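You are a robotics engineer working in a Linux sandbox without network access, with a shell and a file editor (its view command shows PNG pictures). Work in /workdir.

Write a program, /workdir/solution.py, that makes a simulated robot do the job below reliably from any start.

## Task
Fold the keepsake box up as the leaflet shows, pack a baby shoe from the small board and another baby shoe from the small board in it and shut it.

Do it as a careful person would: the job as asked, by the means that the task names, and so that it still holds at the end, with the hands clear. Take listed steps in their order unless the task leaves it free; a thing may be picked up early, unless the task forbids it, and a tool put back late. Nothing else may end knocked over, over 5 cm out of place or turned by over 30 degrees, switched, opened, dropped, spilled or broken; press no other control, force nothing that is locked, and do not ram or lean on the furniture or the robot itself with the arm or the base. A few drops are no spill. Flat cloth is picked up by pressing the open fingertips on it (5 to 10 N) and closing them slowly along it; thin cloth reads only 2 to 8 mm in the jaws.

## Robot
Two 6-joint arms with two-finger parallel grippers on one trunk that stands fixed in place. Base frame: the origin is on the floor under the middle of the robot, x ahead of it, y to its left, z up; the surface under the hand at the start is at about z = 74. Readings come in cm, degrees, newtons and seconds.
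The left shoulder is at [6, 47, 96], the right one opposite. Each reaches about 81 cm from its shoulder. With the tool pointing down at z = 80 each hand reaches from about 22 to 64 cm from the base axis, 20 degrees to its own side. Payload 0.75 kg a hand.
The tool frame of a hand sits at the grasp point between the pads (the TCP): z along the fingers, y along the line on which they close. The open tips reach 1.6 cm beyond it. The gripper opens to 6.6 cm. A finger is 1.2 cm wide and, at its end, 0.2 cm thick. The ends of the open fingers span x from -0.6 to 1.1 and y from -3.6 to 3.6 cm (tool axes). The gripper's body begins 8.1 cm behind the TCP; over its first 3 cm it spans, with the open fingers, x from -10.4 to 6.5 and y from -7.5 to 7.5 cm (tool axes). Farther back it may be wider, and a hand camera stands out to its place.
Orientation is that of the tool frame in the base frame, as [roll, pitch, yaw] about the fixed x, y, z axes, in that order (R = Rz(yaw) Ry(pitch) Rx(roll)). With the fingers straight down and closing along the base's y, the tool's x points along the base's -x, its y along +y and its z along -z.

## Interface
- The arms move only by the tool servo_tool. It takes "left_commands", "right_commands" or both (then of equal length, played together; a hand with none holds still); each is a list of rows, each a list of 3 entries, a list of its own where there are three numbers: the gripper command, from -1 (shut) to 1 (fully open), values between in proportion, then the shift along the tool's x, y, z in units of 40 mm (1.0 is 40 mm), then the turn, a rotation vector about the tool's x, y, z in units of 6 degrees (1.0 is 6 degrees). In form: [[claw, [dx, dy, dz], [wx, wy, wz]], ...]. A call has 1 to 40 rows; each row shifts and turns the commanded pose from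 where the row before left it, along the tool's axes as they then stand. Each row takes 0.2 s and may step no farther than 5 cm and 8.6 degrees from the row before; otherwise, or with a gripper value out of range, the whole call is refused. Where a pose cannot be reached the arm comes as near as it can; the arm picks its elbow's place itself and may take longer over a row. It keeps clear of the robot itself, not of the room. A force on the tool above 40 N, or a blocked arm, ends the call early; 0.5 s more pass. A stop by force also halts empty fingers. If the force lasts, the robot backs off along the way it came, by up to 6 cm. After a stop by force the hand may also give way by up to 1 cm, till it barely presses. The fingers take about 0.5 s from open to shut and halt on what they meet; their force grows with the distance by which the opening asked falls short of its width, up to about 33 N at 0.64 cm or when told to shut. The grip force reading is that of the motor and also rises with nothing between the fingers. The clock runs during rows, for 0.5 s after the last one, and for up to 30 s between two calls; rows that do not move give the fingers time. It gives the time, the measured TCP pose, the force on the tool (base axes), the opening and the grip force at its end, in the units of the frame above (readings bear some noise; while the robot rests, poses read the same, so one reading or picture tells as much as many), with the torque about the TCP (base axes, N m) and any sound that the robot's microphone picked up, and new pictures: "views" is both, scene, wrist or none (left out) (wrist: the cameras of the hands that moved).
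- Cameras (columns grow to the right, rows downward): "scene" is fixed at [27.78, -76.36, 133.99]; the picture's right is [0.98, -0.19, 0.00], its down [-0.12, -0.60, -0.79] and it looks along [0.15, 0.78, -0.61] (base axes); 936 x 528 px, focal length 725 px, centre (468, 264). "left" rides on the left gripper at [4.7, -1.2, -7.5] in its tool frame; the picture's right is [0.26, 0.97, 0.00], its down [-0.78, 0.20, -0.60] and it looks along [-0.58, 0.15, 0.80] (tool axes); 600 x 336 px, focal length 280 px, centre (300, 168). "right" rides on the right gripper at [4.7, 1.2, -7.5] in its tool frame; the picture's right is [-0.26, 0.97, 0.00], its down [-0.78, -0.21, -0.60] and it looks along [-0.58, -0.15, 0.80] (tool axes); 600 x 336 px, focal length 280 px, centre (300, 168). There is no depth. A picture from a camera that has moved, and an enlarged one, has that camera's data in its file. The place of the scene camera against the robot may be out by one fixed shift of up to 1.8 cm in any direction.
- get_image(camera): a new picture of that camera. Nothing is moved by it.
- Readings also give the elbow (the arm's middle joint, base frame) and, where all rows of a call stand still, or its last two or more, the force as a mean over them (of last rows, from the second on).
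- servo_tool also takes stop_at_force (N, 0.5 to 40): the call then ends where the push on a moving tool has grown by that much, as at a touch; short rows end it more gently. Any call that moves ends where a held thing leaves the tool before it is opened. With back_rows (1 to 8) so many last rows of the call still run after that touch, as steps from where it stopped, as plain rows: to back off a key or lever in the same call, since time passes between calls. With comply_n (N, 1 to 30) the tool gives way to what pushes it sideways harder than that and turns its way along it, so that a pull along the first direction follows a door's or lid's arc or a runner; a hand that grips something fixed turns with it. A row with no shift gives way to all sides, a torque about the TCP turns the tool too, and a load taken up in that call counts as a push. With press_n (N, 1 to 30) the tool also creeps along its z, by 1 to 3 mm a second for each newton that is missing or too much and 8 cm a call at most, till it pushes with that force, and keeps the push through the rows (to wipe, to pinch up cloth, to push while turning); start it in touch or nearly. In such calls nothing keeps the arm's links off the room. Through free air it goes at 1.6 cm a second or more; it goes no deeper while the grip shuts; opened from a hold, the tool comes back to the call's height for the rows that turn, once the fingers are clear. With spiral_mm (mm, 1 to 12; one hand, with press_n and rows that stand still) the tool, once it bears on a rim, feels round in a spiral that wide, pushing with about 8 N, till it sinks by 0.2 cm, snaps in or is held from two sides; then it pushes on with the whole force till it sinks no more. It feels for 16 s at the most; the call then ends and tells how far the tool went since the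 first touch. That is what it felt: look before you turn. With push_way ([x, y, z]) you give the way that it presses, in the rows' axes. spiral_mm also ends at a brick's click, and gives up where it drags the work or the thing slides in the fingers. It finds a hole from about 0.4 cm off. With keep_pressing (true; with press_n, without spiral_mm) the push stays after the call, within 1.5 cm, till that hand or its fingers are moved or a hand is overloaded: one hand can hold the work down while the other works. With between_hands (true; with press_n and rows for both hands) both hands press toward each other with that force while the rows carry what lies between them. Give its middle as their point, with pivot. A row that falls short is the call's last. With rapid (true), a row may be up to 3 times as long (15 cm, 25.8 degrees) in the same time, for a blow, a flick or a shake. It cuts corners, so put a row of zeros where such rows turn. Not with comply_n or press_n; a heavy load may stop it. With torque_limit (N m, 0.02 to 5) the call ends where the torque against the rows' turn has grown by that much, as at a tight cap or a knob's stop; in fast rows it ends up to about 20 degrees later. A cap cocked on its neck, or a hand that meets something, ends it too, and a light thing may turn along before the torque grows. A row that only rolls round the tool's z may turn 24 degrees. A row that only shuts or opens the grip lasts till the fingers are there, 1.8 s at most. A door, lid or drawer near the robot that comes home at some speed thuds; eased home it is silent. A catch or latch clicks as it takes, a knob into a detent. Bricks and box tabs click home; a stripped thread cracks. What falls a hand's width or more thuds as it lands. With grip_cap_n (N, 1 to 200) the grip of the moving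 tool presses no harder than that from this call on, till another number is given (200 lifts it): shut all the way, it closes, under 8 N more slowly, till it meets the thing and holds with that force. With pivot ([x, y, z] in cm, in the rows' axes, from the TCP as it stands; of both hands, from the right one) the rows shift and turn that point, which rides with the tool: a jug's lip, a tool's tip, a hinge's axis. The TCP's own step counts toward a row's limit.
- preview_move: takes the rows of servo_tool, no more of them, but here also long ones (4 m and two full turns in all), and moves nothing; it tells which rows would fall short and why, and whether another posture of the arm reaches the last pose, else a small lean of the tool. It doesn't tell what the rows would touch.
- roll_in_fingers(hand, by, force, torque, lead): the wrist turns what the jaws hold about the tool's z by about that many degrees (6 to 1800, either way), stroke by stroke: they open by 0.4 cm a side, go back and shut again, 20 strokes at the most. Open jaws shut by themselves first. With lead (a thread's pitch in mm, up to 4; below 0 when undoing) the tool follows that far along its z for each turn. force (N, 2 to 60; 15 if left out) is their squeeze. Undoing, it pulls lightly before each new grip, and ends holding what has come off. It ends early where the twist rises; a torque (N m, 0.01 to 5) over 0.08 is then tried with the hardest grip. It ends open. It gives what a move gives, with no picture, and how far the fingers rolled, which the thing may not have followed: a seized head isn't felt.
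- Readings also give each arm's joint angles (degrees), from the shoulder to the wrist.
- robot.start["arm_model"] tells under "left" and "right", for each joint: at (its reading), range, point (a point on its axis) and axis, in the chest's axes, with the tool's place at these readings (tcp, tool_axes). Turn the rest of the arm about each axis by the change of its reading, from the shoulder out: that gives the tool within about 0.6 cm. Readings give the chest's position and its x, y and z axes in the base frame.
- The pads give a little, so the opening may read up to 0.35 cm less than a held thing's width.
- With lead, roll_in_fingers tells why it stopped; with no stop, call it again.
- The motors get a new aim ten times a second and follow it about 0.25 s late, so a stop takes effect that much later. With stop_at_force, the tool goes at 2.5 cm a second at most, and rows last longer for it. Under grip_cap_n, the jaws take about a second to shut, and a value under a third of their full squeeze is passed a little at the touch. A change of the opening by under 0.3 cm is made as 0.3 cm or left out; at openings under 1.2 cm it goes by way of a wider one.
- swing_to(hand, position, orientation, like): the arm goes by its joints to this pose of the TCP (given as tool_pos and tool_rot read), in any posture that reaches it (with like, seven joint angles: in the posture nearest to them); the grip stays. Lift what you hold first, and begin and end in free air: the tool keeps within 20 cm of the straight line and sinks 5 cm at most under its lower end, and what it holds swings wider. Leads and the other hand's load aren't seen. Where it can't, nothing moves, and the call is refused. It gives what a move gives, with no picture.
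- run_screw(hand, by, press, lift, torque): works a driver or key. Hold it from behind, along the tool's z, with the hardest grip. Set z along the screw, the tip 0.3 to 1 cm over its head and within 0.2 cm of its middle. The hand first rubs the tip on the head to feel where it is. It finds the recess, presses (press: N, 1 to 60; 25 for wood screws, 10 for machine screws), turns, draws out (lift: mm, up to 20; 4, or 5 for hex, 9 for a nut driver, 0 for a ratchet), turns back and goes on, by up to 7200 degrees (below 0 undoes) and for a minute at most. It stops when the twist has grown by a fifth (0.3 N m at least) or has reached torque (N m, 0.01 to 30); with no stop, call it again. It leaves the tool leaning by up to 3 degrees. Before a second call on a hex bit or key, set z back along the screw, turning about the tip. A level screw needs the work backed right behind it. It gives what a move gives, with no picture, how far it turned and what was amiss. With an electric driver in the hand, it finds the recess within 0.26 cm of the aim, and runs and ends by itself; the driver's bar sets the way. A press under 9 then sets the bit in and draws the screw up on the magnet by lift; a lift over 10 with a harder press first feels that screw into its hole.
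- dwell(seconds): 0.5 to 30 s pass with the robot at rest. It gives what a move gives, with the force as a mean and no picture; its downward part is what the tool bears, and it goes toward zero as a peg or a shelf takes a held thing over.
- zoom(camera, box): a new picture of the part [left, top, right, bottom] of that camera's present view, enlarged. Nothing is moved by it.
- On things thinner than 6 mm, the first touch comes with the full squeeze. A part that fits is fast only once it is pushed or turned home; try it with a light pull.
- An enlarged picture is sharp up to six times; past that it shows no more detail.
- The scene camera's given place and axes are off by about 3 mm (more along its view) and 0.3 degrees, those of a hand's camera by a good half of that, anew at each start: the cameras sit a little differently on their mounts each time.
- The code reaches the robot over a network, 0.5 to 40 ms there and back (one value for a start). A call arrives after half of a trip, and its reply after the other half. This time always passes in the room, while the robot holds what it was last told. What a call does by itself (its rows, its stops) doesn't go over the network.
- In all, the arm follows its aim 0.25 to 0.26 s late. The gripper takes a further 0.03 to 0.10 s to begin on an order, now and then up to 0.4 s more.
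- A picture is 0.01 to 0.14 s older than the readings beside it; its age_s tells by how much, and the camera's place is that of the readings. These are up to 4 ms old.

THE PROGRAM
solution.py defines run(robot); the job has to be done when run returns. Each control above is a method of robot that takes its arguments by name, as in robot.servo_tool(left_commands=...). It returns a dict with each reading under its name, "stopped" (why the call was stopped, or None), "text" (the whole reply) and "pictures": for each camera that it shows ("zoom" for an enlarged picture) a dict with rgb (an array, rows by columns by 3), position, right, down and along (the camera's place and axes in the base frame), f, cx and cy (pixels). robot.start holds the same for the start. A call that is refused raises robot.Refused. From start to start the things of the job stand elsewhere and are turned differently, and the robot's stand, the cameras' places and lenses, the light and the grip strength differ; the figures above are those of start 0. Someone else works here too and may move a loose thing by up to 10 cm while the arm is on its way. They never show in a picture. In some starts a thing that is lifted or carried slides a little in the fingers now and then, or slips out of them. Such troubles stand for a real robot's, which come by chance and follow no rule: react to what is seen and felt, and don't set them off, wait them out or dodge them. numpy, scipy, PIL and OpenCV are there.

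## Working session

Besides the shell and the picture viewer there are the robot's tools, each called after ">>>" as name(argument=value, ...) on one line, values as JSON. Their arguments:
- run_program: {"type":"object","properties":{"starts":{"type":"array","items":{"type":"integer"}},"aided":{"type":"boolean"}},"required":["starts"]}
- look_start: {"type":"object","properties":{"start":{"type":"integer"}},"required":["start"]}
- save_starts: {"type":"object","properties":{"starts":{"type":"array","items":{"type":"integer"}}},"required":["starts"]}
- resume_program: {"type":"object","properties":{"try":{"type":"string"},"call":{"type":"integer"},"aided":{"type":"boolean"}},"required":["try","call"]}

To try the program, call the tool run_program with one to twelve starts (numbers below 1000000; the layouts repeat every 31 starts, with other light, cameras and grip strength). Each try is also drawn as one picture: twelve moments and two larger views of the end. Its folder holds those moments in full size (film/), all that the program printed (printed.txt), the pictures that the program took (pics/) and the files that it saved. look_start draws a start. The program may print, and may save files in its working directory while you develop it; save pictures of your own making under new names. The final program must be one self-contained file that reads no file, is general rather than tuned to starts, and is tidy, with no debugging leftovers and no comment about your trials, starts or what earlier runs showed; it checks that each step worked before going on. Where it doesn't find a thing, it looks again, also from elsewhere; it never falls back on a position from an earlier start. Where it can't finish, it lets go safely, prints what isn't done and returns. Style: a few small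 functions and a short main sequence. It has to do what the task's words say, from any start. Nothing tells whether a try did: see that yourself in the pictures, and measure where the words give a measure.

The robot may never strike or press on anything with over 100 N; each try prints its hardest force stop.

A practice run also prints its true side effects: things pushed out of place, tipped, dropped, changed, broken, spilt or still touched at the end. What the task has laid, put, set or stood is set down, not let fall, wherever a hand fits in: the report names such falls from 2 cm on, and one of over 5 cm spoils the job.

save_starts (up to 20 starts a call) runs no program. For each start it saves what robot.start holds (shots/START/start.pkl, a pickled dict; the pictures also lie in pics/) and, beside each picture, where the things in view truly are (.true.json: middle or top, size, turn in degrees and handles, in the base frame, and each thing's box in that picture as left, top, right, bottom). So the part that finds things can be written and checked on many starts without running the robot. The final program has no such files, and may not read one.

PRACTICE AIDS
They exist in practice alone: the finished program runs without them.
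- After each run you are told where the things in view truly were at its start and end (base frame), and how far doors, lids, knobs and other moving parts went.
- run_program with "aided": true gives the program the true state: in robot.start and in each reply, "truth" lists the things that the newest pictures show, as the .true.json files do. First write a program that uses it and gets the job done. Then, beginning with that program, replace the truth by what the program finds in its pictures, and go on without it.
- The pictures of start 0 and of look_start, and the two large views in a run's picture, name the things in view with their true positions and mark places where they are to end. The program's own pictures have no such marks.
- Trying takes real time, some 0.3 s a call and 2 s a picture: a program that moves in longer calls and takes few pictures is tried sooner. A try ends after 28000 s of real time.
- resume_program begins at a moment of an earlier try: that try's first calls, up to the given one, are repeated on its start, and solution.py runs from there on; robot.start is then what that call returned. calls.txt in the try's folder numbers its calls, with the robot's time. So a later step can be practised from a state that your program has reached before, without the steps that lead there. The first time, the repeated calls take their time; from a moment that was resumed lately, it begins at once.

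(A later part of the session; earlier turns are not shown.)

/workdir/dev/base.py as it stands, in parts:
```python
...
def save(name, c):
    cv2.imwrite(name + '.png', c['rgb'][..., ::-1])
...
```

```bash
cd /workdir; sed -n 1,520p solution.py
```

```text
"""Fold the keepsake box, pack two baby shoes into it and shut it.

A model of the box (its place and the angle of each crease) is fitted to the hand cameras' pictures before and after
every step. The flat blank also serves to calibrate the arms. One hand holds the box while the other folds; a step
that has not worked is repeated. Lengths are in cm, angles in degrees and forces in N.
"""
from contextlib import suppress
from functools import lru_cache

import cv2
import numpy as np
from scipy.ndimage import map_coordinates
from scipy.spatial.transform import Rotation

X, Y, UP = np.eye(3)
TABLE = 74.0
OPEN = 6.6
TIP = np.array([0.3, 0, 1.6])                    # middle of the shut fingertips, tool frame
LAG = np.array([.25, .48, .41, .14, .1, .25])    # degrees by which friction holds each joint back
GIVE = np.array([.7, .2, .28, .7, .42, 2.])      # degrees by which each joint yields per N m
JOINTS = [0, 1, 3, 4, 5, 6]


class Failure(Exception):
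    """A step of the job could not be completed."""


# ---------------------------------------------------------------- geometry

def unit(v):
    return np.asarray(v, float) / np.linalg.norm(v)


def rot(v):
    """Rotation matrix of a rotation vector in degrees."""
    return cv2.Rodrigues(np.radians(np.asarray(v, float)))[0]


def rotvec(R):
    return Rotation.from_matrix(R).as_rotvec(degrees=True)


def pose(p, R=np.eye(3)):
    T = np.eye(4)
    T[:3, :3], T[:3, 3] = R, p
    return T


def about(point, v):
    """Turn by the rotation vector v about an axis through point."""
    R = rot(v)
    return pose(point - R @ point, R)


def apply(T, p):
    return np.asarray(p, float) @ T[:3, :3].T + T[:3, 3]


def frame(z, x):
    """Tool orientation with the fingers along z and the hand camera on the side x."""
    z = unit(z)
    x = unit(x - z * np.dot(x, z))
    return np.column_stack([x, np.cross(z, x), z])


def leaning(toward, degrees, camera):
    """Fingers down, the wrist leaning toward a level direction."""
    return rot(degrees * np.cross(UP, unit(toward))) @ frame(-UP, camera)


def tool(p, R, offset=0):
    """TCP pose that puts the fingertips, or a point offset from them, at p."""
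    return pose(np.asarray(p, float) - R @ (TIP + offset), R)


def blend(A, B, s):
    turn = rotvec(A[:3, :3].T @ B[:3, :3])
    return pose(A[:3, 3] + s * (B[:3, 3] - A[:3, 3]), A[:3, :3] @ rot(s * turn))


def gap(A, B):
    """Distance and angle between two poses."""
    return np.linalg.norm(B[:3, 3] - A[:3, 3]), np.linalg.norm(rotvec(A[:3, :3].T @ B[:3, :3]))


# ---------------------------------------------------------------- arms

class Chain:
    """Kinematics of one arm."""

    def __init__(self, start, side):
        model, chest = start['arm_model'][side], np.array(start['chest position'])
        self.at = np.array(model['at'])[JOINTS]
        self.limits = np.array(model['range'])[JOINTS].T
        self.points = np.array(model['point'])[JOINTS] + chest
        self.axes = np.array([unit(model['axis'][i]) for i in JOINTS])
        axes = Rotation.from_matrix(np.transpose(model['tool_axes'])).as_matrix()
        self.home = pose(model['tcp'] + chest, axes)

    def jacobian(self, q):
        T, points, axes = np.eye(4), [], []
        for point, axis, angle in zip(self.points, self.axes, q - self.at):
            points.append(apply(T, point))
            axes.append(T[:3, :3] @ axis)
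            T = T @ about(point, axis * angle)
        T = T @ self.home
        return T, np.vstack([np.cross(axes, T[:3, 3] - points).T, np.transpose(axes)])

    def forward(self, q):
        return self.jacobian(q)[0]

    def inverse(self, G, q):
        """Joint angles near q for the pose G, and the miss that remains."""
        for _ in range(40):
            T, J = self.jacobian(q)
            error = np.r_[G[:3, 3] - T[:3, 3], 20 * cv2.Rodrigues(G[:3, :3] @ T[:3, :3].T)[0].ravel()]
            if np.abs(error).max() < 2e-3:
                break
            J[3:] *= 20
            step = np.degrees(np.linalg.solve(J.T @ J + .3 * np.eye(6), J.T @ error))
            q = np.clip(q + step * min(1, 25 / np.abs(step).max()), *self.limits)
        return q, np.abs(error).max()

    def solve(self, G):
        """Joint angles for the pose G with the elbow up and the wrist bent down."""
        out = G[:3, 3] - 20 * G[:3, 2] - self.points[1]
        waist = self.axes[0][2] * np.degrees(np.arctan2(out[1], out[0]))
        spin = rotvec(frame(G[:3, 2], -out * [1, 1, 0] - 30 * UP).T @ G[:3, :3])[2]
        tries = [self.inverse(G, np.array([waist, 25, 80, 0, 60, np.clip(s * spin, -170, 170)])) for s in (1, -1)]
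        return min(tries, key=lambda t: (t[1] > .05, t[0][4] < 0, abs(t[0][3])))


class Arm:
    """Queues the rows of one arm, with allowance for its joint offsets, friction and give."""

    def __init__(self, rig, side):
        self.rig, self.side = rig, side
        self.sign = 1 if side == 'left' else -1
        self.chain = Chain(rig.start, side)
        self.offsets, self.mount = np.zeros((2, 6))
        self.width = self.reading('grip_width')
        self.free = True
        self.reset()

    def reset(self):
        self.way, self.bend, self.load, self.lead = np.zeros(6), np.zeros(6), np.zeros(3), np.zeros(3)
        self.aim, self.wanted, self.rows = self.joints(), None, []

    def reading(self, name):
        return self.rig.last[f'{self.side}_{name}']

    def joints(self):
        """Joint readings, refined by the finer reading of the TCP."""
        q = np.array(self.reading('joint angles'))[JOINTS]
        T, J = self.chain.jacobian(q)
        J, error = J[:3], self.reading('tool_pos') - T[:3, 3]
        return q + np.degrees(J.T @ np.linalg.solve(J @ J.T + 10 * np.eye(3), error))

    def pose(self):
        return self.chain.forward(self.joints() + self.offsets)

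    def goal(self):
        return self.chain.forward(self.aim + self.offsets)

    def command(self):
        lag = LAG + [0, .008 * self.aim[1], 0, 0, 0, 0]
        return self.chain.forward(self.aim + self.bend + lag * self.way)

    def row(self, q, load, width):
        T, J = self.chain.jacobian(q)
        bend = GIVE * (J.T @ np.r_[load, np.cross(T[:3, :3] @ TIP, load)]) / 100
        before, q = self.command(), q - self.offsets
        self.way = np.clip(self.way + (q + bend - self.aim - self.bend) / .06, -1, 1)
        self.aim, self.bend, self.load, self.width = q, bend, load, width
        after = self.command()
        count = int(np.max(np.divide(gap(before, after), [4.8, 8.4]))) + 1
        for i in range(count):
            D = np.linalg.inv(blend(before, after, i / count)) @ blend(before, after, (i + 1) / count)
            self.rows.append([min(1., 2 * width / OPEN - 1), (D[:3, 3] / 4).tolist(), (rotvec(D[:3, :3]) / 6).tolist()])

    def to(self, G, load=None, width=None, step=2.5, turn=5, rows=1):
        """Queue a straight move; load is the force that the fingertips exert at its end."""
        A, load0, width0 = self.goal(), self.load, self.width
        load = load0 if load is None else load * np.ones(3)
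        width = width0 if width is None else width
        distance, angle = gap(A, G)
        count = max(rows, int(max(distance / step, angle / turn, np.linalg.norm(load - load0) / 4)) + 1)
        for s in np.arange(1, count + 1) / count:
            q, miss = self.chain.inverse(blend(A, G, s), self.aim + self.offsets)
            if miss > .5:
                raise Failure(f'the {self.side} hand cannot reach {np.round(G[:3, 3])}')
            self.row(q, load0 + s * (load - load0), width0 + s * (width - width0))
        return self

    def shift(self, by, **how):
        return self.to(pose(by) @ self.goal(), **how)

    def stay(self, **how):
        return self.to(self.goal(), **how)

    def swing(self, G, width=None):
        """Queue a move by the joints through free air."""
        q0, (q1, miss) = self.aim + self.offsets, self.chain.solve(G)
        if miss > .5:
            raise Failure(f'the {self.side} hand cannot reach {np.round(G[:3, 3])}')
        path = np.linspace(q0, q1, 21)
        poses = [self.chain.forward(q) for q in path]
        steps = np.array([gap(a, b) for a, b in zip(poses, poses[1:])]) / [3.2, 6]
        cost = np.r_[0, np.cumsum(np.maximum(steps.max(1), np.abs(q1 - q0).max() / 160 + 1e-6))]
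        for c in np.linspace(0, cost[-1], int(cost[-1]) + 2)[1:]:
            s = np.interp(c, cost, np.linspace(0, 1, 21))
            self.row(q0 + s * (q1 - q0), np.zeros(3), self.width if width is None else width)
        return self

    def follow(self, G, axes=np.eye(3), **how):
        """Queue a move to G against a load; what is missing along the given axes is made up in the next moves."""
        self.free, self.wanted = False, (G, axes)
        return self.to(pose(self.lead) @ G, **how)

    def settle(self):
        """Take note of where the last move has ended."""
        if self.wanted:
            (G, axes), self.wanted = self.wanted, None
            miss = apply(G, TIP) - apply(self.pose(), TIP)
            self.lead = np.clip((self.lead + .7 * miss) @ np.transpose(axes), -1.2, 1.2) @ axes
        elif self.free and not self.load.any():
            self.aim = self.joints()

    def go(self, **options):
        return self.rig.go(**options)


class Rig:
    """Both arms and the cameras."""

    def __init__(self, robot):
        self.robot = robot
        self.start = self.last = robot.start
        self.clicks = 0
        self.left, self.right = self.arms = Arm(self, 'left'), Arm(self, 'right')

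    def go(self, **options):
        """Play the queued rows of both arms together; False if they ended because a held thing left the jaws."""
        moving = [arm for arm in self.arms if arm.rows]
        count = max(len(arm.rows) for arm in moving)
        rows = {}
        for arm in moving:
            still = [arm.rows[-1][0], [0, 0, 0], [0, 0, 0]]
            rows[f'{arm.side}_commands'], arm.rows = arm.rows + [still] * (count - len(arm.rows)), []
        for i in range(0, count, 40):
            self.heed(self.robot.servo_tool(**{key: r[i:i + 40] for key, r in rows.items()}, **options))
            trouble = self.last['stopped'] or 'would meet' in self.last['text'] and 'an arm was in the way'
            if trouble:
                for arm in moving:
                    arm.reset()
                if 'left the tool' in trouble:
                    return False
                raise Failure(f'a move was stopped: {trouble}')
        for arm in moving:
            arm.settle()
        return True

    def heed(self, reply):
        self.last = reply
        self.clicks += reply['text'].count('click')

    def wait(self, seconds):
        self.heed(self.robot.dwell(seconds=seconds))

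    def picture(self, camera):
        return self.robot.get_image(camera=camera)['pictures'][camera]


# ---------------------------------------------------------------- the box
# Flat blank, base in the middle: x leads to the far side wall, y to the front wall.

CARD = 0.3


def mirrored(half):
    return half + [(-x, y) for x, y in half[::-1]]


def blank_panels():
    """Each panel's parent, a point of its crease, the way out from the crease, and its outline."""
    panels = {
        'base': (None, None, None, mirrored([(8.15, 8.15), (8.15, -8.15)])),
        'front': ('base', (0, 8.15), Y, mirrored([(8.28, 13.66), (8.28, 8.15)])),
        'top': ('front', (0, 13.66), Y, mirrored([(7.9, 14.34), (7.9, 13.66)])),
        'inner': ('top', (0, 14.34), Y, mirrored([(7.57, 19.78), (7.9, 14.34)])),
        'back': ('base', (0, -8.15), -Y, mirrored([(8.28, -8.15), (8.28, -13.66)])),
        'lid': ('back', (0, -13.66), -Y, mirrored([(7.8, -13.66), (7.8, -28.97)])),
        'flap': ('lid', (0, -28.97), -Y, mirrored([(7.4, -28.97), (6.1, -33.5)])),
    }
    wing = [(7.8, -14.2), (9, -14.4), (10.3, -15.7), (11.5, -17.3), (12.45, -19.2), (12.45, -26.3), (7.8, -28.1)]
    ear = [(8.48, 7.8), (8.48, 13.75), (12.4, 13.75), (13.45, 11.9), (13.45, 7.8)]
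    for side, s in (('far', 1), ('near', -1)):
        wall = [(8.15, 7.8), (13.65, 7.8), (13.65, -7.8), (8.15, -7.8)]
        panels[f'{side} wall'] = ('base', (s * 8.15, 0), s * X, [(s * x, y) for x, y in wall])
        panels[f'{side} wing'] = ('lid', (s * 7.8, -22.75), s * X, [(s * x, y) for x, y in wing])
        for end, e in (('front', 1), ('back', -1)):
            outline = [(s * x, e * y) for x, y in ear]
            panels[f'{side} {end} ear'] = (f'{side} wall', (s * 11, e * 7.8), e * Y, outline)
    return panels


def rim(outline):
    """Points along the longer sides of an outline, and the way out at each."""
    points, outward = [], []
    for a, b in zip(outline, np.roll(outline, -1, 0)):
        length, out = np.linalg.norm(b - a), unit(np.cross(b - a, UP))
        for s in np.linspace(.4, length - .4, int(length / .6) * (length > 1.5)):
            points.append(a + (b - a) * s / length)
            outward.append(out * np.sign(out @ (a - outline.mean(0))))
    return np.array(points), np.array(outward)


PANELS = blank_panels()
EARS = [name for name in PANELS if name.endswith(' ear')]
OUTLINES = {name: np.insert(np.array(panel[3], float), 2, 0, axis=1) for name, panel in PANELS.items()}
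RIMS = {name: rim(outline) for name, outline in OUTLINES.items()}


def placed(x, y, yaw):
    return pose([x, y, TABLE], rot(yaw * UP))


def crease(name):
    """A point of a panel's crease, the way out from it and the panel's length, in the flat blank."""
    _, point, out, outline = PANELS[name]
    return np.array([*point, CARD / 2]), out, np.max((np.array(outline) - point) @ out[:2])


@lru_cache(500)
def hinge(name, angle):
    point, out, _ = crease(name)
    return about(point, angle * np.cross(out, UP))


class Box:
    """Where the box stands (x, y, yaw) and how far each crease is folded."""

    def __init__(self, place):
        self.place = np.array(place, float)
        self.angles = {name: 0. for name in PANELS if name != 'base'}
        self.locked = set()

    def frame(self, name='base', angle=None):
        """Takes points of a panel from the flat blank to the robot's frame."""
        if name == 'base':
            return placed(*self.place)
        return self.frame(PANELS[name][0]) @ hinge(name, self.angles[name] if angle is None else angle)

    def frames(self):
        frames = {'base': self.frame()}
        for name, angle in self.angles.items():
            frames[name] = frames[PANELS[name][0]] @ hinge(name, angle)
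        return frames


# ---------------------------------------------------------------- seeing

class View:
    """One picture, sorted by colour, with the pose of its camera."""

    def __init__(self, picture, arm=None):
        self.focal, self.centre = picture['f'], np.array([picture['cx'], picture['cy']]) - .5
        axes = np.column_stack([picture['right'], picture['down'], picture['along']])
        self.camera = self.told = pose(picture['position'], Rotation.from_matrix(axes).as_matrix())
        if arm:
            self.arm, self.joints = arm, arm.joints()
            self.camera = self.corrected(arm.offsets, arm.mount)
        red, green, blue = cv2.split(cv2.GaussianBlur(picture['rgb'].astype(np.float32), (0, 0), .7))
        total = red + green + blue + 30
        self.green, yellow = (green - red) / total, (green - blue) / total
        self.card = self.green > .09
        self.wood = (yellow - self.green > .065) & (yellow > .04) | (total > 690) & (self.green < .02)
        self.pink = (self.green + .6 * yellow < -.035) & (self.green > -.16) & (yellow < .045) & (total > 150)
        votes = self.card - self.wood.astype(np.float32)
        self.votes = cv2.resize(votes, None, fx=.5, fy=.5, interpolation=cv2.INTER_AREA)

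    def corrected(self, offsets, mount):
        """The pose of a hand camera, given the errors of the arm's joints and of the camera's mount."""
        forward = self.arm.chain.forward
        return forward(self.joints + offsets) @ np.linalg.inv(forward(self.joints)) @ self.told @ nudge(mount)

    def pixels(self, points, camera=None):
        camera = self.camera if camera is None else camera
        local = (points - camera[:3, 3]) @ camera[:3, :3]
        return self.focal * local[..., :2] / np.maximum(local[..., 2:], 1) + self.centre

    def on_level(self, pixels, z):
        """Where the rays through some pixels meet the height z."""
        rays = np.insert((pixels - self.centre) / self.focal, 2, 1, axis=-1) @ self.camera[:3, :3].T
        return self.camera[:3, 3] + rays * (z - self.camera[2, 3]) / np.minimum(rays[..., 2:], -.05)

    def facing(self, F):
        """Lifts points of the flat blank to the face of a panel that is turned to the camera."""
        return CARD * UP * (F[:3, 2] @ (self.camera[:3, 3] - F[:3, 3]) > 0)

    def silhouette(self, frames):
        """The box as it would cover the picture, at half size."""
        mask = np.zeros(self.votes.shape, np.uint8)
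        for name, F in frames.items():
            corners = self.pixels(apply(F, OUTLINES[name] + self.facing(F)))
            cv2.fillPoly(mask, [np.round(4 * corners - 2).astype(np.int32)], 1, shift=3)
        return mask

    def across(self, F, points, outward):
        """Pixels of points on a panel's outline, and the way across the outline at each."""
        at = self.pixels(apply(F, points))
        run = self.pixels(apply(F, points + .1 * np.cross(UP, outward))) - at
        normal = run[:, ::-1] * [1, -1] / (np.linalg.norm(run, axis=1, keepdims=True) + 1e-9)
        out = self.pixels(apply(F, points + .1 * outward)) - at
        return at, normal * np.sign(np.sum(normal * out, 1, keepdims=True))

    def cut_edge(self, name, F):
        """How plainly the brown cut edge of a panel shows against the card behind it."""
        points, outward = RIMS[name]
        at, normal = self.across(F, points + CARD / 2 * UP, outward)
        before, on, after = sample(self.green, at + np.array([-3.5, 0, 3.5])[:, None, None] * normal)
        beside = np.minimum(before, after)
        seen = np.sum(outward @ F[:3, :3].T * (self.camera[:3, 3] - apply(F, points)), 1) > 0
        return np.sum(np.clip(beside - on, 0, .1) * (seen & (beside > .09) & (outward @ crease(name)[1] > -.5)))

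    def edges(self, frames, reach):
        """Points on the outline of the box that find an edge between card and table within `reach` pixels.

        Gives each one's panel, its place in the blank, the pixel of the edge and the edge's normal.
        """
        mask, steps = self.silhouette(frames), np.arange(-reach - 4, reach + 4.1, .5)
        for name, F in frames.items():
            points, outward = RIMS[name]
            points = points + self.facing(F)
            at, normal = self.across(F, points, outward)
            lines = at[:, None] + steps[:, None] * normal[:, None]
            green, wood = sample(self.green, lines), sample(self.wood, lines)
            fall = np.where((green[:, 2:-14] > .09) & (wood[:, 16:] > .5), green[:, 7:-9] - green[:, 9:-7], 0)
            best = np.argmax(fall * np.exp(-.5 * (steps[8:-8] / reach) ** 2), 1)
            rows, near = np.arange(len(at)), best[:, None] + np.arange(5, 12)
            weights = np.maximum(green[rows[:, None], near - 1] - green[rows[:, None], near + 1], 1e-6)
            found = at + normal * (np.sum(weights * steps[near], 1) / weights.sum(1))[:, None]
            covered = sample(mask, (at[:, None] + np.array([[3], [6]]) * normal[:, None]) / 2 - .25).sum(1)
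            good = (fall[rows, best] > .015) & (covered < .3)
            yield name, points[good], found[good], normal[good]

    def misses(self, edges, frames, camera):
        """Distances in pixels between the edges that were found and the outline of the box."""
        points = np.vstack([apply(frames[name], points) for name, points, _, _ in edges])
        found, normal = (np.vstack([edge[i] for edge in edges]) for i in (2, 3))
        return np.sum((self.pixels(points, camera) - found) * normal, 1)


def sample(image, pixels):
    return map_coordinates(image, [pixels[..., 1], pixels[..., 0]], float, order=1)


def nudge(v):
    return pose(v[:3], rot(v[3:]))


def climb(score, start, steps, rounds):
    """Pattern search for the highest score, with steps that are halved from round to round."""
    best, top = np.array(start, float), score(start)
    for scale in .5 ** np.arange(rounds):
        moves, improved = np.vstack([np.diag(steps), -np.diag(steps)]) * scale, True
        while improved:
            improved = False
            for move in moves:
                value = score(best + move)
                if value > top:
                    best, top, improved = best + move, value, True
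    return best, top


def cover(box, views):
    """How much card, less how much table, the box covers in the pictures."""
    frames = box.frames()
    return sum(view.votes[view.silhouette(frames) > 0].sum() for view in views)


def search(box, views, starts):
    """Move the box to where it best covers the card in the pictures."""
    def score(place):
        box.place = place
        return cover(box, views)
    box.place = max((climb(score, start, [3, 3, 8], 5) for start in starts), key=lambda found: found[1])[0]


def sweep(box, views, name):
    """Turn one crease through its whole range to the angle that the pictures show."""
    expected = box.angles[name]

    def score(angle):
        box.angles[name] = angle
        edge = sum(view.cut_edge(name, box.frame(name)) for view in views)
        return cover(box, views) + 150 * edge - .4 * abs(angle - expected)
    score(max(np.arange(-40 if name in EARS else 0, 126, 2.), key=score))


def fit(box, views, names=(), slack=(.15, .25), sure=(3, 3, 6), reaches=(10, 6, 4, 3)):
    """Fit the box's place and the named creases to the edges in the pictures, each camera with some slack.

    Gives the edges that were used in each picture.
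    """
    start = np.r_[box.place, [box.angles[name] for name in names], np.zeros(6 * len(views))]
    spread = np.r_[sure, [8] * len(names), np.tile(np.repeat(slack, 3), len(views))]
    x, cameras = np.zeros(len(start)), [view.camera for view in views]

    def arrange(x):
        values = start + x * spread
        box.place = values[:3]
        box.angles.update(zip(names, values[3:]))
        for view, camera, error in zip(views, cameras, values[3 + len(names):].reshape(-1, 6)):
            view.camera = camera @ nudge(error)
        return box.frames()

    def misses(x):
        frames = arrange(x)
        return np.concatenate([view.misses(found, frames, view.camera) for view, found in zip(views, edges)])
```

```bash
cd /workdir; sed -n 520,1000p solution.py
```

```text
        return np.concatenate([view.misses(found, frames, view.camera) for view, found in zip(views, edges)])

    for reach in reaches:
        frames = arrange(x)
        edges = [list(view.edges(frames, reach)) for view in views]
        x = descend(misses, x, max(.6, reach / 4), 3)
    arrange(x)
    return edges


def descend(misses, x, noise, count):
    """Robust Gauss-Newton steps on the misses, for unknowns that are scaled to a spread of one."""
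    for _ in range(count):
        r = misses(x)
        J = np.column_stack([misses(x + step) - r for step in 1e-3 * np.eye(len(x))]) / 1e-3
        weighted = J.T / (4 * (noise ** 2 + r ** 2))
        x = x - np.linalg.solve(weighted @ J + np.eye(len(x)), weighted @ r + x)
    return x


def calibrate(box, views):
    """Find the errors of both arms' joints and camera mounts from pictures of the flat blank.

    Gives the misses, in pixels, that remain.
    """
    arms, edges = list(dict.fromkeys(view.arm for view in views)), []
    for view in views:
        seen = Box(box.place)
        search(seen, [view], [box.place])
        edges += fit(seen, [view], slack=(1.5, 4), sure=(.01, .01, .01), reaches=(24, 16, 10, 6, 4, 3))
    start = box.place.copy()

    def misses(x):
        box.place = start + 4 * x[:3]
        for arm, errors in zip(arms, x[3:].reshape(-1, 12)):
            arm.offsets, arm.mount = 2.5 * errors[:6], .17 * errors[6:]
        frames = box.frames()
        return np.concatenate([view.misses(found, frames, view.corrected(view.arm.offsets, view.arm.mount))
                               for view, found in zip(views, edges)])

    x = np.zeros(3 + 12 * len(arms))
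    for noise in (20, 5, 2, 1):
        x = descend(misses, x, noise, 2)
    return misses(x)


# ---------------------------------------------------------------- finding the box

# Poses from which the hands look at the flat blank to calibrate the arms: x, y of the left and of the right
# hand, height over the table, the side of the left camera in degrees from x, and the lean away from it.
SURVEY = [(36, 16, -26, 21, 90, 0), (44, 11, -20, 11, 60, -15), (28, 10, -19, 12, 150, -5),
          (35, 10, -19, 22, 195, 12), (39, 9, -19, 14, 245, -5)]


def hand_views(rig):
    """Pictures from the hands that are not at work."""
    rig.wait(.5)
    return [View(rig.picture(arm.side), arm) for arm in rig.arms if arm.free and not arm.load.any()]


def spot_box(view):
    """The flat blank as the scene camera sees it, or None."""
    rows, columns = np.nonzero(view.card)
    points = view.on_level(np.column_stack([columns, rows]), TABLE)
    points = points[(np.abs(points[:, 0] - 40) < 25) & (np.abs(points[:, 1] + 5) < 45)]
    if len(points) < 1500:
        return None
    box, middle = Box([0, 0, 0]), np.median(points, 0)
    search(box, [view], [[*(middle + rot(yaw * UP) @ (5 * Y))[:2], yaw] for yaw in range(-60, 61, 30)])
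    return box


def survey(rig):
    """Look at the flat blank from all round with both hands."""
    views = []
    for x, *across, height, azimuth, lean in SURVEY:
        for arm, y in zip(rig.arms, across):
            side = rot(arm.sign * azimuth * UP) @ X
            arm.swing(tool([x, y, TABLE + height], leaning(-side, lean, side)), OPEN)
        rig.go()
        views += hand_views(rig)
    return views


def find_box(rig):
    """Find the flat blank, and calibrate the arms on it."""
    view = View(rig.start['pictures']['scene'])
    for _ in range(4):
        box, views = spot_box(view), survey(rig)
        box = box or spot_box(views[0]) or spot_box(views[1])
        if box:
            misses = calibrate(box, views)
            for arm in rig.arms:
                arm.reset()
            if len(misses) > 400 and np.mean(np.abs(misses) < 2) > .8:
                return box
        view = View(rig.picture('scene'))
    raise Failure('the flat box was not found')


def park(arm, box, aside=0):
    """Queue a move to the arm's own side, from where its camera overlooks the box."""
    x, y, _ = box.place
    y = np.clip(y + 24, 14, 30) if arm.side == 'left' else np.clip(y - 33, -40, -26)
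    return arm.swing(tool([np.clip(x - 4, 29, 42), y, TABLE + 21] + aside * np.ones(3), frame(-UP, arm.sign * Y)), OPEN)


def look(rig, box, *names):
    """Measure where the box stands and how far its creases are folded; the named ones have just been worked on."""
    views = hand_views(rig)
    search(box, views, [box.place])
    for _ in range(2):
        for name in names:
            sweep(box, views, name)
        search(box, views, [box.place])
        raised = [name for name, angle in box.angles.items() if name not in box.locked
                  and (angle < 30 < box.angles[PANELS[name][0]] if name in EARS else angle > 3)]
        edges = fit(box, views, raised)
        if not names:
            break
    if sum(len(points) for found in edges for _, points, _, _ in found) < 60:
        raise Failure('the box is not to be seen')


def confirm(rig, box):
    """Look at the box, which should be where it was last seen."""
    before = box.frame()
    look(rig, box)
    distance, angle = gap(before, box.frame())
    if distance > 2 or angle > 8:
        raise Failure('the box has been moved')


# ---------------------------------------------------------------- basic moves

def between(stages):
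    """The moves that lead through a table of stages, whose last column counts them."""
    return [row[:-1] for a, b in zip(stages, stages[1:]) for row in np.linspace(a, b, b[-1] + 1)[1:]]


def hover(arm, G, width, height=8):
    """Queue a move to a place above the pose G."""
    return arm.swing(pose(height * UP) @ G, width)


def approach(rig, box, arm, target, width, height=8):
    """Hover over the pose that target() gives, and give that pose as it is after a last look."""
    hover(arm, target(), width, height).go()
    if all(each.free for each in rig.arms):
        confirm(rig, box)
    return target()


def withdraw(arm, height=8):
    """Queue a move off the work, straight up."""
    arm.shift(apply(arm.pose(), TIP) - apply(arm.goal(), TIP), load=0)
    arm.free, arm.lead = True, np.zeros(3)
    return arm.shift(height * UP, step=1.5)


def let_go(rig):
    """Drop the moves that are queued, and open the jaws of the hands that are at work."""
    for arm in rig.arms:
        arm.reset()
    for arm in rig.arms:
        if not arm.free:
            with suppress(Failure):
                arm.stay(width=max(arm.width, 3), rows=3).go()


def part_hands(rig):
    """Lift the hands, one at a time, away from the work, the trunk and each other."""
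    let_go(rig)
    for arm in rig.arms:
        with suppress(Failure):
            rise = np.clip(TABLE + 21 - arm.pose()[2, 3], 0, 8)
            withdraw(arm, rise).shift([np.clip(32 - arm.pose()[0, 3], 0, 4), 4 * arm.sign, rise]).go()
        arm.reset()


def stand_back(rig, box, *names):
    """Take both hands off the work and look at it, if need be from several places."""
    for aside in (0, 5 * UP + 4 * X, 5 * UP - 4 * X, 0):
        try:
            for arm in rig.arms:
                park(arm if arm.free else withdraw(arm), box, aside)
            rig.go()
            return look(rig, box, *names)
        except Failure:
            part_hands(rig)
            search(box, hand_views(rig), [box.place + [x, y, 0] for x in (-10, 0, 10) for y in (-10, 0, 10)])
    raise Failure('the box was not found again')


def press(arm, G, force):
    """Queue a gentle landing at the pose G that ends with the given push."""
    arm.free = False
    arm.to(pose(1.5 * UP) @ G, step=2).to(pose(.1 * UP) @ G, step=.5)
    return arm.stay(load=-force * UP, rows=3)


def touching(arm, p):
    """Pose of the shut fingertips at p, leaning toward the shoulder as far as the reach demands."""
    home = (arm.chain.points[1] - p) * [1, 1, 0]
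    return tool(p, leaning(home, np.interp(np.linalg.norm(home), [46, 54, 64], [0, 20, 31]), home))


def hold(rig, box, arm, spot, lean=None, force=13):
    """Press the shut fingertips on a spot of the flat card; with a lean, they leave room for the other hand."""
    def target():
        B = box.frame()
        p, side = apply(B, [*spot, CARD]), arm.sign * B[:3, 1]
        return touching(arm, p) if lean is None else tool(p, leaning(side, lean, -side))
    press(arm, approach(rig, box, arm, target, 0), force).go()


def at_front(box, p, lean, offset=0):
    """Pose of the left hand that reaches the point p from the front of the box."""
    outward = box.frame()[:3, 1]
    return tool(p, leaning(outward, lean, -outward), offset)


def hold_wall(rig, box, lean, force):
    """Press the left hand's fingertips on top of the doubled front wall."""
    G = approach(rig, box, rig.left, lambda: at_front(box, apply(box.frame(), [0, 7.4, 6]), lean), 0)
    press(rig.left, G, force).go()


def drag(rig, box, place):
    """Slide the flat box to a place under the fingertips of both hands."""
    halfway = placed(*(box.place + place) / 2)
    for arm, v in zip(rig.arms, (11, -19)):
        hold(rig, box, arm, (np.clip(36 - apply(halfway, v * Y)[0], -4, 4), v), force=15)
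    spots = [apply(np.linalg.inv(box.frame()) @ arm.pose(), TIP) for arm in rig.arms]
    start, change = box.place, place - box.place
    count = int(max(np.linalg.norm(change[:2]) / 3, abs(change[2]) / 8)) + 1
    pulls = np.zeros((2, 3))
    for share in np.arange(1, count + 6) / count:
        box.place = start + min(share, 1) * change
        goals = apply(box.frame(), spots)
        for arm, p, pull in zip(rig.arms, goals, pulls):
            arm.to(touching(arm, p), load=pull - 15 * UP, rows=4)
        rig.go()
        misses = (goals - [apply(arm.pose(), TIP) for arm in rig.arms]) * [1, 1, 0]
        if share >= 1 and np.abs(misses).max() < .3:
            break
        pulls = np.clip(pulls + 3.5 * misses, -12, 12)


def carry(rig, box, place):
    """Take a side wall in the jaws of the hand that reaches it best, and slide the box to a place."""
    def strain(choice):
        arm, grip = choice
        ends = [placed(*end) @ grip for end in (box.place, place)]
        return max(q[1] + 100 * miss + 30 * max(0, 28 - G[0, 3]) for G in ends for q, miss in [arm.chain.solve(G)])

    walls = [crease(name)[0] for name in ('far wall', 'near wall') if box.angles[name] > 70]
    arm, grip = min(((arm, tool(wall + [0, arm.sign * 1.5, 3.4], leaning(arm.sign * Y, 24, -arm.sign * Y)))
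                     for arm in rig.arms for wall in walls), key=strain)
    if strain((arm, grip)) > 52 and np.linalg.norm(place[:2] - box.place[:2]) > 8:
        return carry(rig, box, (box.place + place) / 2)
    G = approach(rig, box, arm, lambda: box.frame() @ grip, 3.5, 6)
    arm.to(G, step=1.5).go()
    arm.free = False
    arm.to(G, width=0, rows=6)
    box.place = place
    arm.to(box.frame() @ grip, step=2, turn=3).stay(rows=2).go()
    arm.stay(width=3.5, rows=4).go()


def move_box(rig, box, place, slack=1):
    """Bring the box to the place (x, y, yaw) at which the next step is within reach."""
    for count in range(7):
        if np.all(np.abs(box.place - place) < np.array([.8, 1.2, 3.5]) * (slack + count / 6)):
            return
        (carry if box.angles['far wall'] > 70 else drag)(rig, box, np.array(place, float))
        stand_back(rig, box)
    raise Failure('the box does not slide into place')


def insist(rig, box, action, done, what, tries=6):
    """Repeat an action until the pictures show that it has worked."""
    for count in range(tries):
        try:
            action(count)
        except Failure:
            let_go(rig)
        if done():
            return
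    raise Failure(what)


# ---------------------------------------------------------------- folding

# Stages of raising a panel: its angle; tilt, roll and yaw of the hand; push toward the crease; how far
# the fingertip is in from the edge and along it; and the number of moves.
WALK_UNDER = [(0, 4, 0, 11, 8, 0, 0, 0), (.6, 4, 0, 11, 8, 0, 0, 1), (1.15, 4, 24, 11, 8, 0, 0, 5),
              (1.15, 10, 24, -9, 8, 0, 0, 2), (1.15, 10, 4, -9, 8, 0, 0, 4), (1.15, 10, 4, 11, 8, 0, 0, 2),
              (1.15, 14, 24, 11, 8, 0, 0, 4), (2.6, 14, 24, 0, 8, 0, 0, 2)]
LIFT = [(21, 17, 18, 0, 6, 0, 0, 4), (35, 17, 18, 0, 5, 0, 0, 2)]
SWING_UP = LIFT + [(55, 15, 20, 0, 2, .4, 0, 2), (90, 3, 24, 0, 0, 1, 1.2, 3)]
FLAP_UP = LIFT + [(55, 19, 14, 0, 2, .4, 0, 2), (95, 22, 8, 0, 0, 1, 0, 3)]
CURL_UP = [(15, 22, 16, 0, 5, 0, 0, 3), (40, 38, 12, 0, 2, .5, 0, 4),
           (100, 25, 8, 0, 0, 1, -4, 7), (178, 25, 0, 0, 0, 1, -4.5, 8)]
NARROWING = {'flap': ([50, 110], [OPEN, 3]), 'inner': ([110, 165], [OPEN, 4])}     # angles, and the opening at each
FRONT = ('front', 'top', 'inner')
LOCKED = {'front': 90, 'top': 81, 'inner': 99, 'far wall': 90, 'near wall': 90,
          'far front ear': 90, 'near front ear': 90}


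def springback(angle):
    """The angle at which a crease comes to rest after it was bent to the given one."""
    return max(0, .66 * angle - 10)


def curled(angle):
    """How a bend of the inner wall's edge is shared among the three creases of the front."""
    front = np.interp(angle, [0, 40, 100, 116, 150, 180], [0, 25, 85, 91, 91, 84])
    inner = np.interp(angle, [0, 40, 100, 116], [0, 7, 7, 12])
    return dict(front=front, top=angle - front - inner, inner=inner)


class Fingertip:
    """The outer fingertip of an open hand at the edge of a panel; the hand rolls toward `lean`."""

    def __init__(self, box, name, lean, along):
        point, self.out, self.span = crease(name)
        self.box, self.name, self.lean = box, name, lean
        self.edge = point + self.span * self.out + along * lean - CARD / 2 * UP
        self.upright = frame(-UP, -lean)
        self.drop = 0       # how far the table is felt from where it is expected

    def shares(self, angle):
        return curled(angle) if self.name == 'inner' else {self.name: angle}

    def angle(self):
        return sum(self.box.angles[panel] for panel in self.shares(0))

    def opening(self):
        return np.interp(self.angle(), *NARROWING.get(self.name, ([0], [OPEN])))

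    def corner(self, T):
        """The fingertip's lowest corner at the TCP pose T."""
        return apply(T, TIP + self.opening() * self.upright.T @ self.out / 2) - abs(T[2, 0]) / 2 * UP

    def at(self, angle, tilt, roll, yaw, inset, aside=0):
        """Turn the model's panel to the angle, and give the TCP pose that goes with it."""
        box, out, lean = self.box, self.out, self.lean
        box.angles.update(self.shares(angle))
        p = apply(box.frame(self.name), self.edge - inset * out + aside * lean)
        R = rot(yaw * np.cross(lean, out)) @ rot(tilt * np.cross(UP, out)) @ rot(roll * np.cross(UP, lean))
        R = box.frame()[:3, :3] @ R @ self.upright
        return pose(p + (self.drop + max(0, angle - 90) / 400) * UP - self.corner(pose(0, R)), R)


def meet_edge(arm, tip, moves):
    """Bring the fingertip against a flat panel's edge, or under a raised one; gives the moves that remain."""
    start, out = tip.angle(), tip.box.frame()[:3, :3] @ tip.out
    if start >= 15:
        moves = [[*move[:4], 0, max(move[5], .8), move[6]] for move in moves if move[0] > max(5, start - 20)]
        G = tip.at(*moves[0][:4], -1.5, moves[0][6])
        hover(arm, G, tip.opening()).to(G, step=1.5).go()
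        return moves
    G = tip.at(0, 4, 0, 11, -1)
    press(hover(arm, G, OPEN), G, 1.5).go()
    tip.drop = tip.corner(arm.pose())[2] - TABLE
    arm.to(tip.at(0, 4, 0, 11, 0), load=-2 * out - 2 * UP, step=.3).stay(load=-8 * out - 2 * UP, rows=3)
    arm.stay(load=-8 * out - 8 * UP, rows=4).go()
    return moves


def leave_edge(arm, tip, peak, tilt, roll, aside):
    """Go back with a bent panel until it has sprung to rest, and take the finger off it."""
    for angle in np.linspace(peak, springback(peak) - 10 - 30 * (tip.name == 'inner'), 7)[1:]:
        G = tip.at(angle, tilt, roll, 0, np.clip(angle / 60 - .7, 0, 1), aside)
        arm.to(G, load=0, width=tip.opening(), step=1.2)
    withdraw(arm).go()
    tip.box.angles.update({panel: springback(share) for panel, share in tip.shares(peak).items()})


def raise_panel(box, arm, name, lean, along, stages):
    """Walk one fingertip under the edge of a panel that lies on the table, and swing the panel up.

    The corners of the fingertip lift the cut edge in turn by friction, while the hand rolls to and fro,
    until the finger is under the card.
    """
    tip, single, before, gone = Fingertip(box, name, lean, along), name != 'inner', dict(box.angles), 0
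    walk = [(angle * 5.5 / tip.span / (1 if single else 1.63), *rest) for angle, *rest in WALK_UNDER]
    for angle, tilt, roll, yaw, push, inset, aside in meet_edge(arm, tip, between(walk + stages)):
        G = tip.at(angle, tilt, roll, yaw, inset + gone * min(1, push / 4), aside)
        out, normal = np.array([tip.out, UP]) @ box.frame(name)[:3, :3].T
        load = np.interp(angle, [0, 40, 135, 150], [0, 4, 4, 13 if single else 4]) * normal - push * out
        axes = [normal, out] if angle > 90 and single else [normal]
        arm.follow(G, axes, load=load, width=tip.opening(), step=.8, turn=3, rows=2).go()
        ahead = (push > 3) * (tip.corner(G) - tip.corner(arm.pose())) @ out
        gone += .6 * ahead
        if ahead > .65 or gone > 2.6:
            box.angles.update(before)
            raise Failure(f'the finger slipped off the {name}')
        if single and np.isclose(angle, walk[-1][0]):      # the way gone so far is a slide of the box
            box.place[:2] -= (gone - .2) * (box.frame()[:3, :3] @ tip.out)[:2]
            gone = .2
    for _ in range(4 * single):     # a crease that is held sets further
        arm.follow(G, axes, rows=8).go()
    leave_edge(arm, tip, angle, tilt, roll, aside)


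def fold_wall(rig, box, side):
    """Raise a side wall, and bend it so far over that it springs back to upright."""
    left, right = rig.arms
    name = f'{side} wall'
    arm, other, place, spot = {'far': (right, left, [35, -9, 0], (0, 1.5)),
                               'near': (left, right, [40.5, -8.2, -12], (1, -2))}[side]

    def action(count):
        move_box(rig, box, place)
        hold(rig, box, other, spot, 30)
        confirm(rig, box)
        peak = 153 + 6 * (box.angles[name] > 60)
        raise_panel(box, arm, name, arm.sign * Y, 2, SWING_UP + [(peak, 6, 26, 0, 0, 1, 2, 7)])
        box.angles.update({ear: -18 for ear in EARS if ear.startswith(side)})

    def done():
        stand_back(rig, box, name)
        return box.angles[name] > 83

    insist(rig, box, action, done, f'the {name} is not up')


def turn_ear(box, arm, side, end, peak):
    """Take an ear in the jaws from above and turn it in about its crease."""
    s, e = (1 if side == 'far' else -1), (1 if end == 'front' else -1)
    name, wall = f'{side} {end} ear', f'{side} wall'
    start = max(0, box.angles[name])
    grip = tool([s * 11.3, e * 12.1, CARD / 2], frame(-s * X, s * e * Y))
    astride = box.frame(name, start) @ pose(-.9 * UP) @ grip
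    hover(arm, astride, OPEN, 6).to(astride, step=1.5).go()
    arm.free = False
    arm.to(box.frame(name, start) @ grip, width=0, rows=8).stay(rows=2).go()
    box.angles[wall] = 90 if wall in box.locked else 92.5
    for angle in np.linspace(start, peak, 20)[1:]:
        arm.to(box.frame(name, angle) @ grip, turn=8)
    arm.go()
    arm.rig.wait(7)
    for angle in np.linspace(peak, springback(peak), 10)[1:]:
        arm.to(box.frame(name, angle) @ grip, turn=8)
    arm.stay(width=4, rows=3).go()
    box.angles.update({name: springback(peak), wall: 90})
    withdraw(arm, 6).go()


def fold_ear(rig, box, side, end):
    """Turn an ear in while the other hand holds the box down."""
    left, right = rig.arms
    name = f'{side} {end} ear'
    arm, other, spot = {'near back ear': (right, left, (0, 12)), 'near front ear': (left, right, (0, -12)),
                        'far front ear': (right, left, (-2.4, 18.5)), 'far back ear': (right, left, (-1.5, 12))}[name]

    def action(count):
        move_box(rig, box, [38, -4.5, 0] if side == 'near' else [34.2, -16.6, 0])
        if 'front' in box.locked:
            hold_wall(rig, box, 40, 12)
        else:
            hold(rig, box, other, spot, 20 if side == 'near' else 28)
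        confirm(rig, box)
        turn_ear(box, arm, side, end, 154)

    def done():
        stand_back(rig, box, name)
        return box.angles[name] > 76

    insist(rig, box, action, done, f'the {name} is not folded in')


def roll_over(arm, box):
    """Turn the top of the front wall in over the ears, with one finger inside the box and one outside."""
    B = box.frame()
    outward = B[:3, 1]

    def jaws(front, top, inner, spot, backed, clear=0):
        box.angles.update(front=front, top=top, inner=inner)
```

```bash
cd /workdir; ls runs/080_start105 runs/080_start105/film; python3 - <<'E'
from PIL import Image, ImageDraw
import glob
fs=sorted(glob.glob('runs/080_start105/pics/*.png'))
fs=[f for f in fs if 79<=int(f.split('/')[-1][:3])<=169]
W,H=400,224
im=Image.new('RGB',(W*4,H*((len(fs)+3)//4)))
for i,f in enumerate(fs):
    p=Image.open(f).resize((W,H)); ImageDraw.Draw(p).text((4,4),f.split('/')[-1],fill='yellow'); im.paste(p,(W*(i%4),H*(i//4)))
im.save('tmp/a.png')
E
```

```text
runs/080_start105:
calls.txt
film
film.png
pics
printed.txt
solution.py

runs/080_start105/film:
00_0s.png
01_18s.png
02_39s.png
03_66s.png
04_84s.png
05_111s.png
06_132s.png
07_155s.png
08_183s.png
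09_248s.png
10_297s.png
11_333s.png
```

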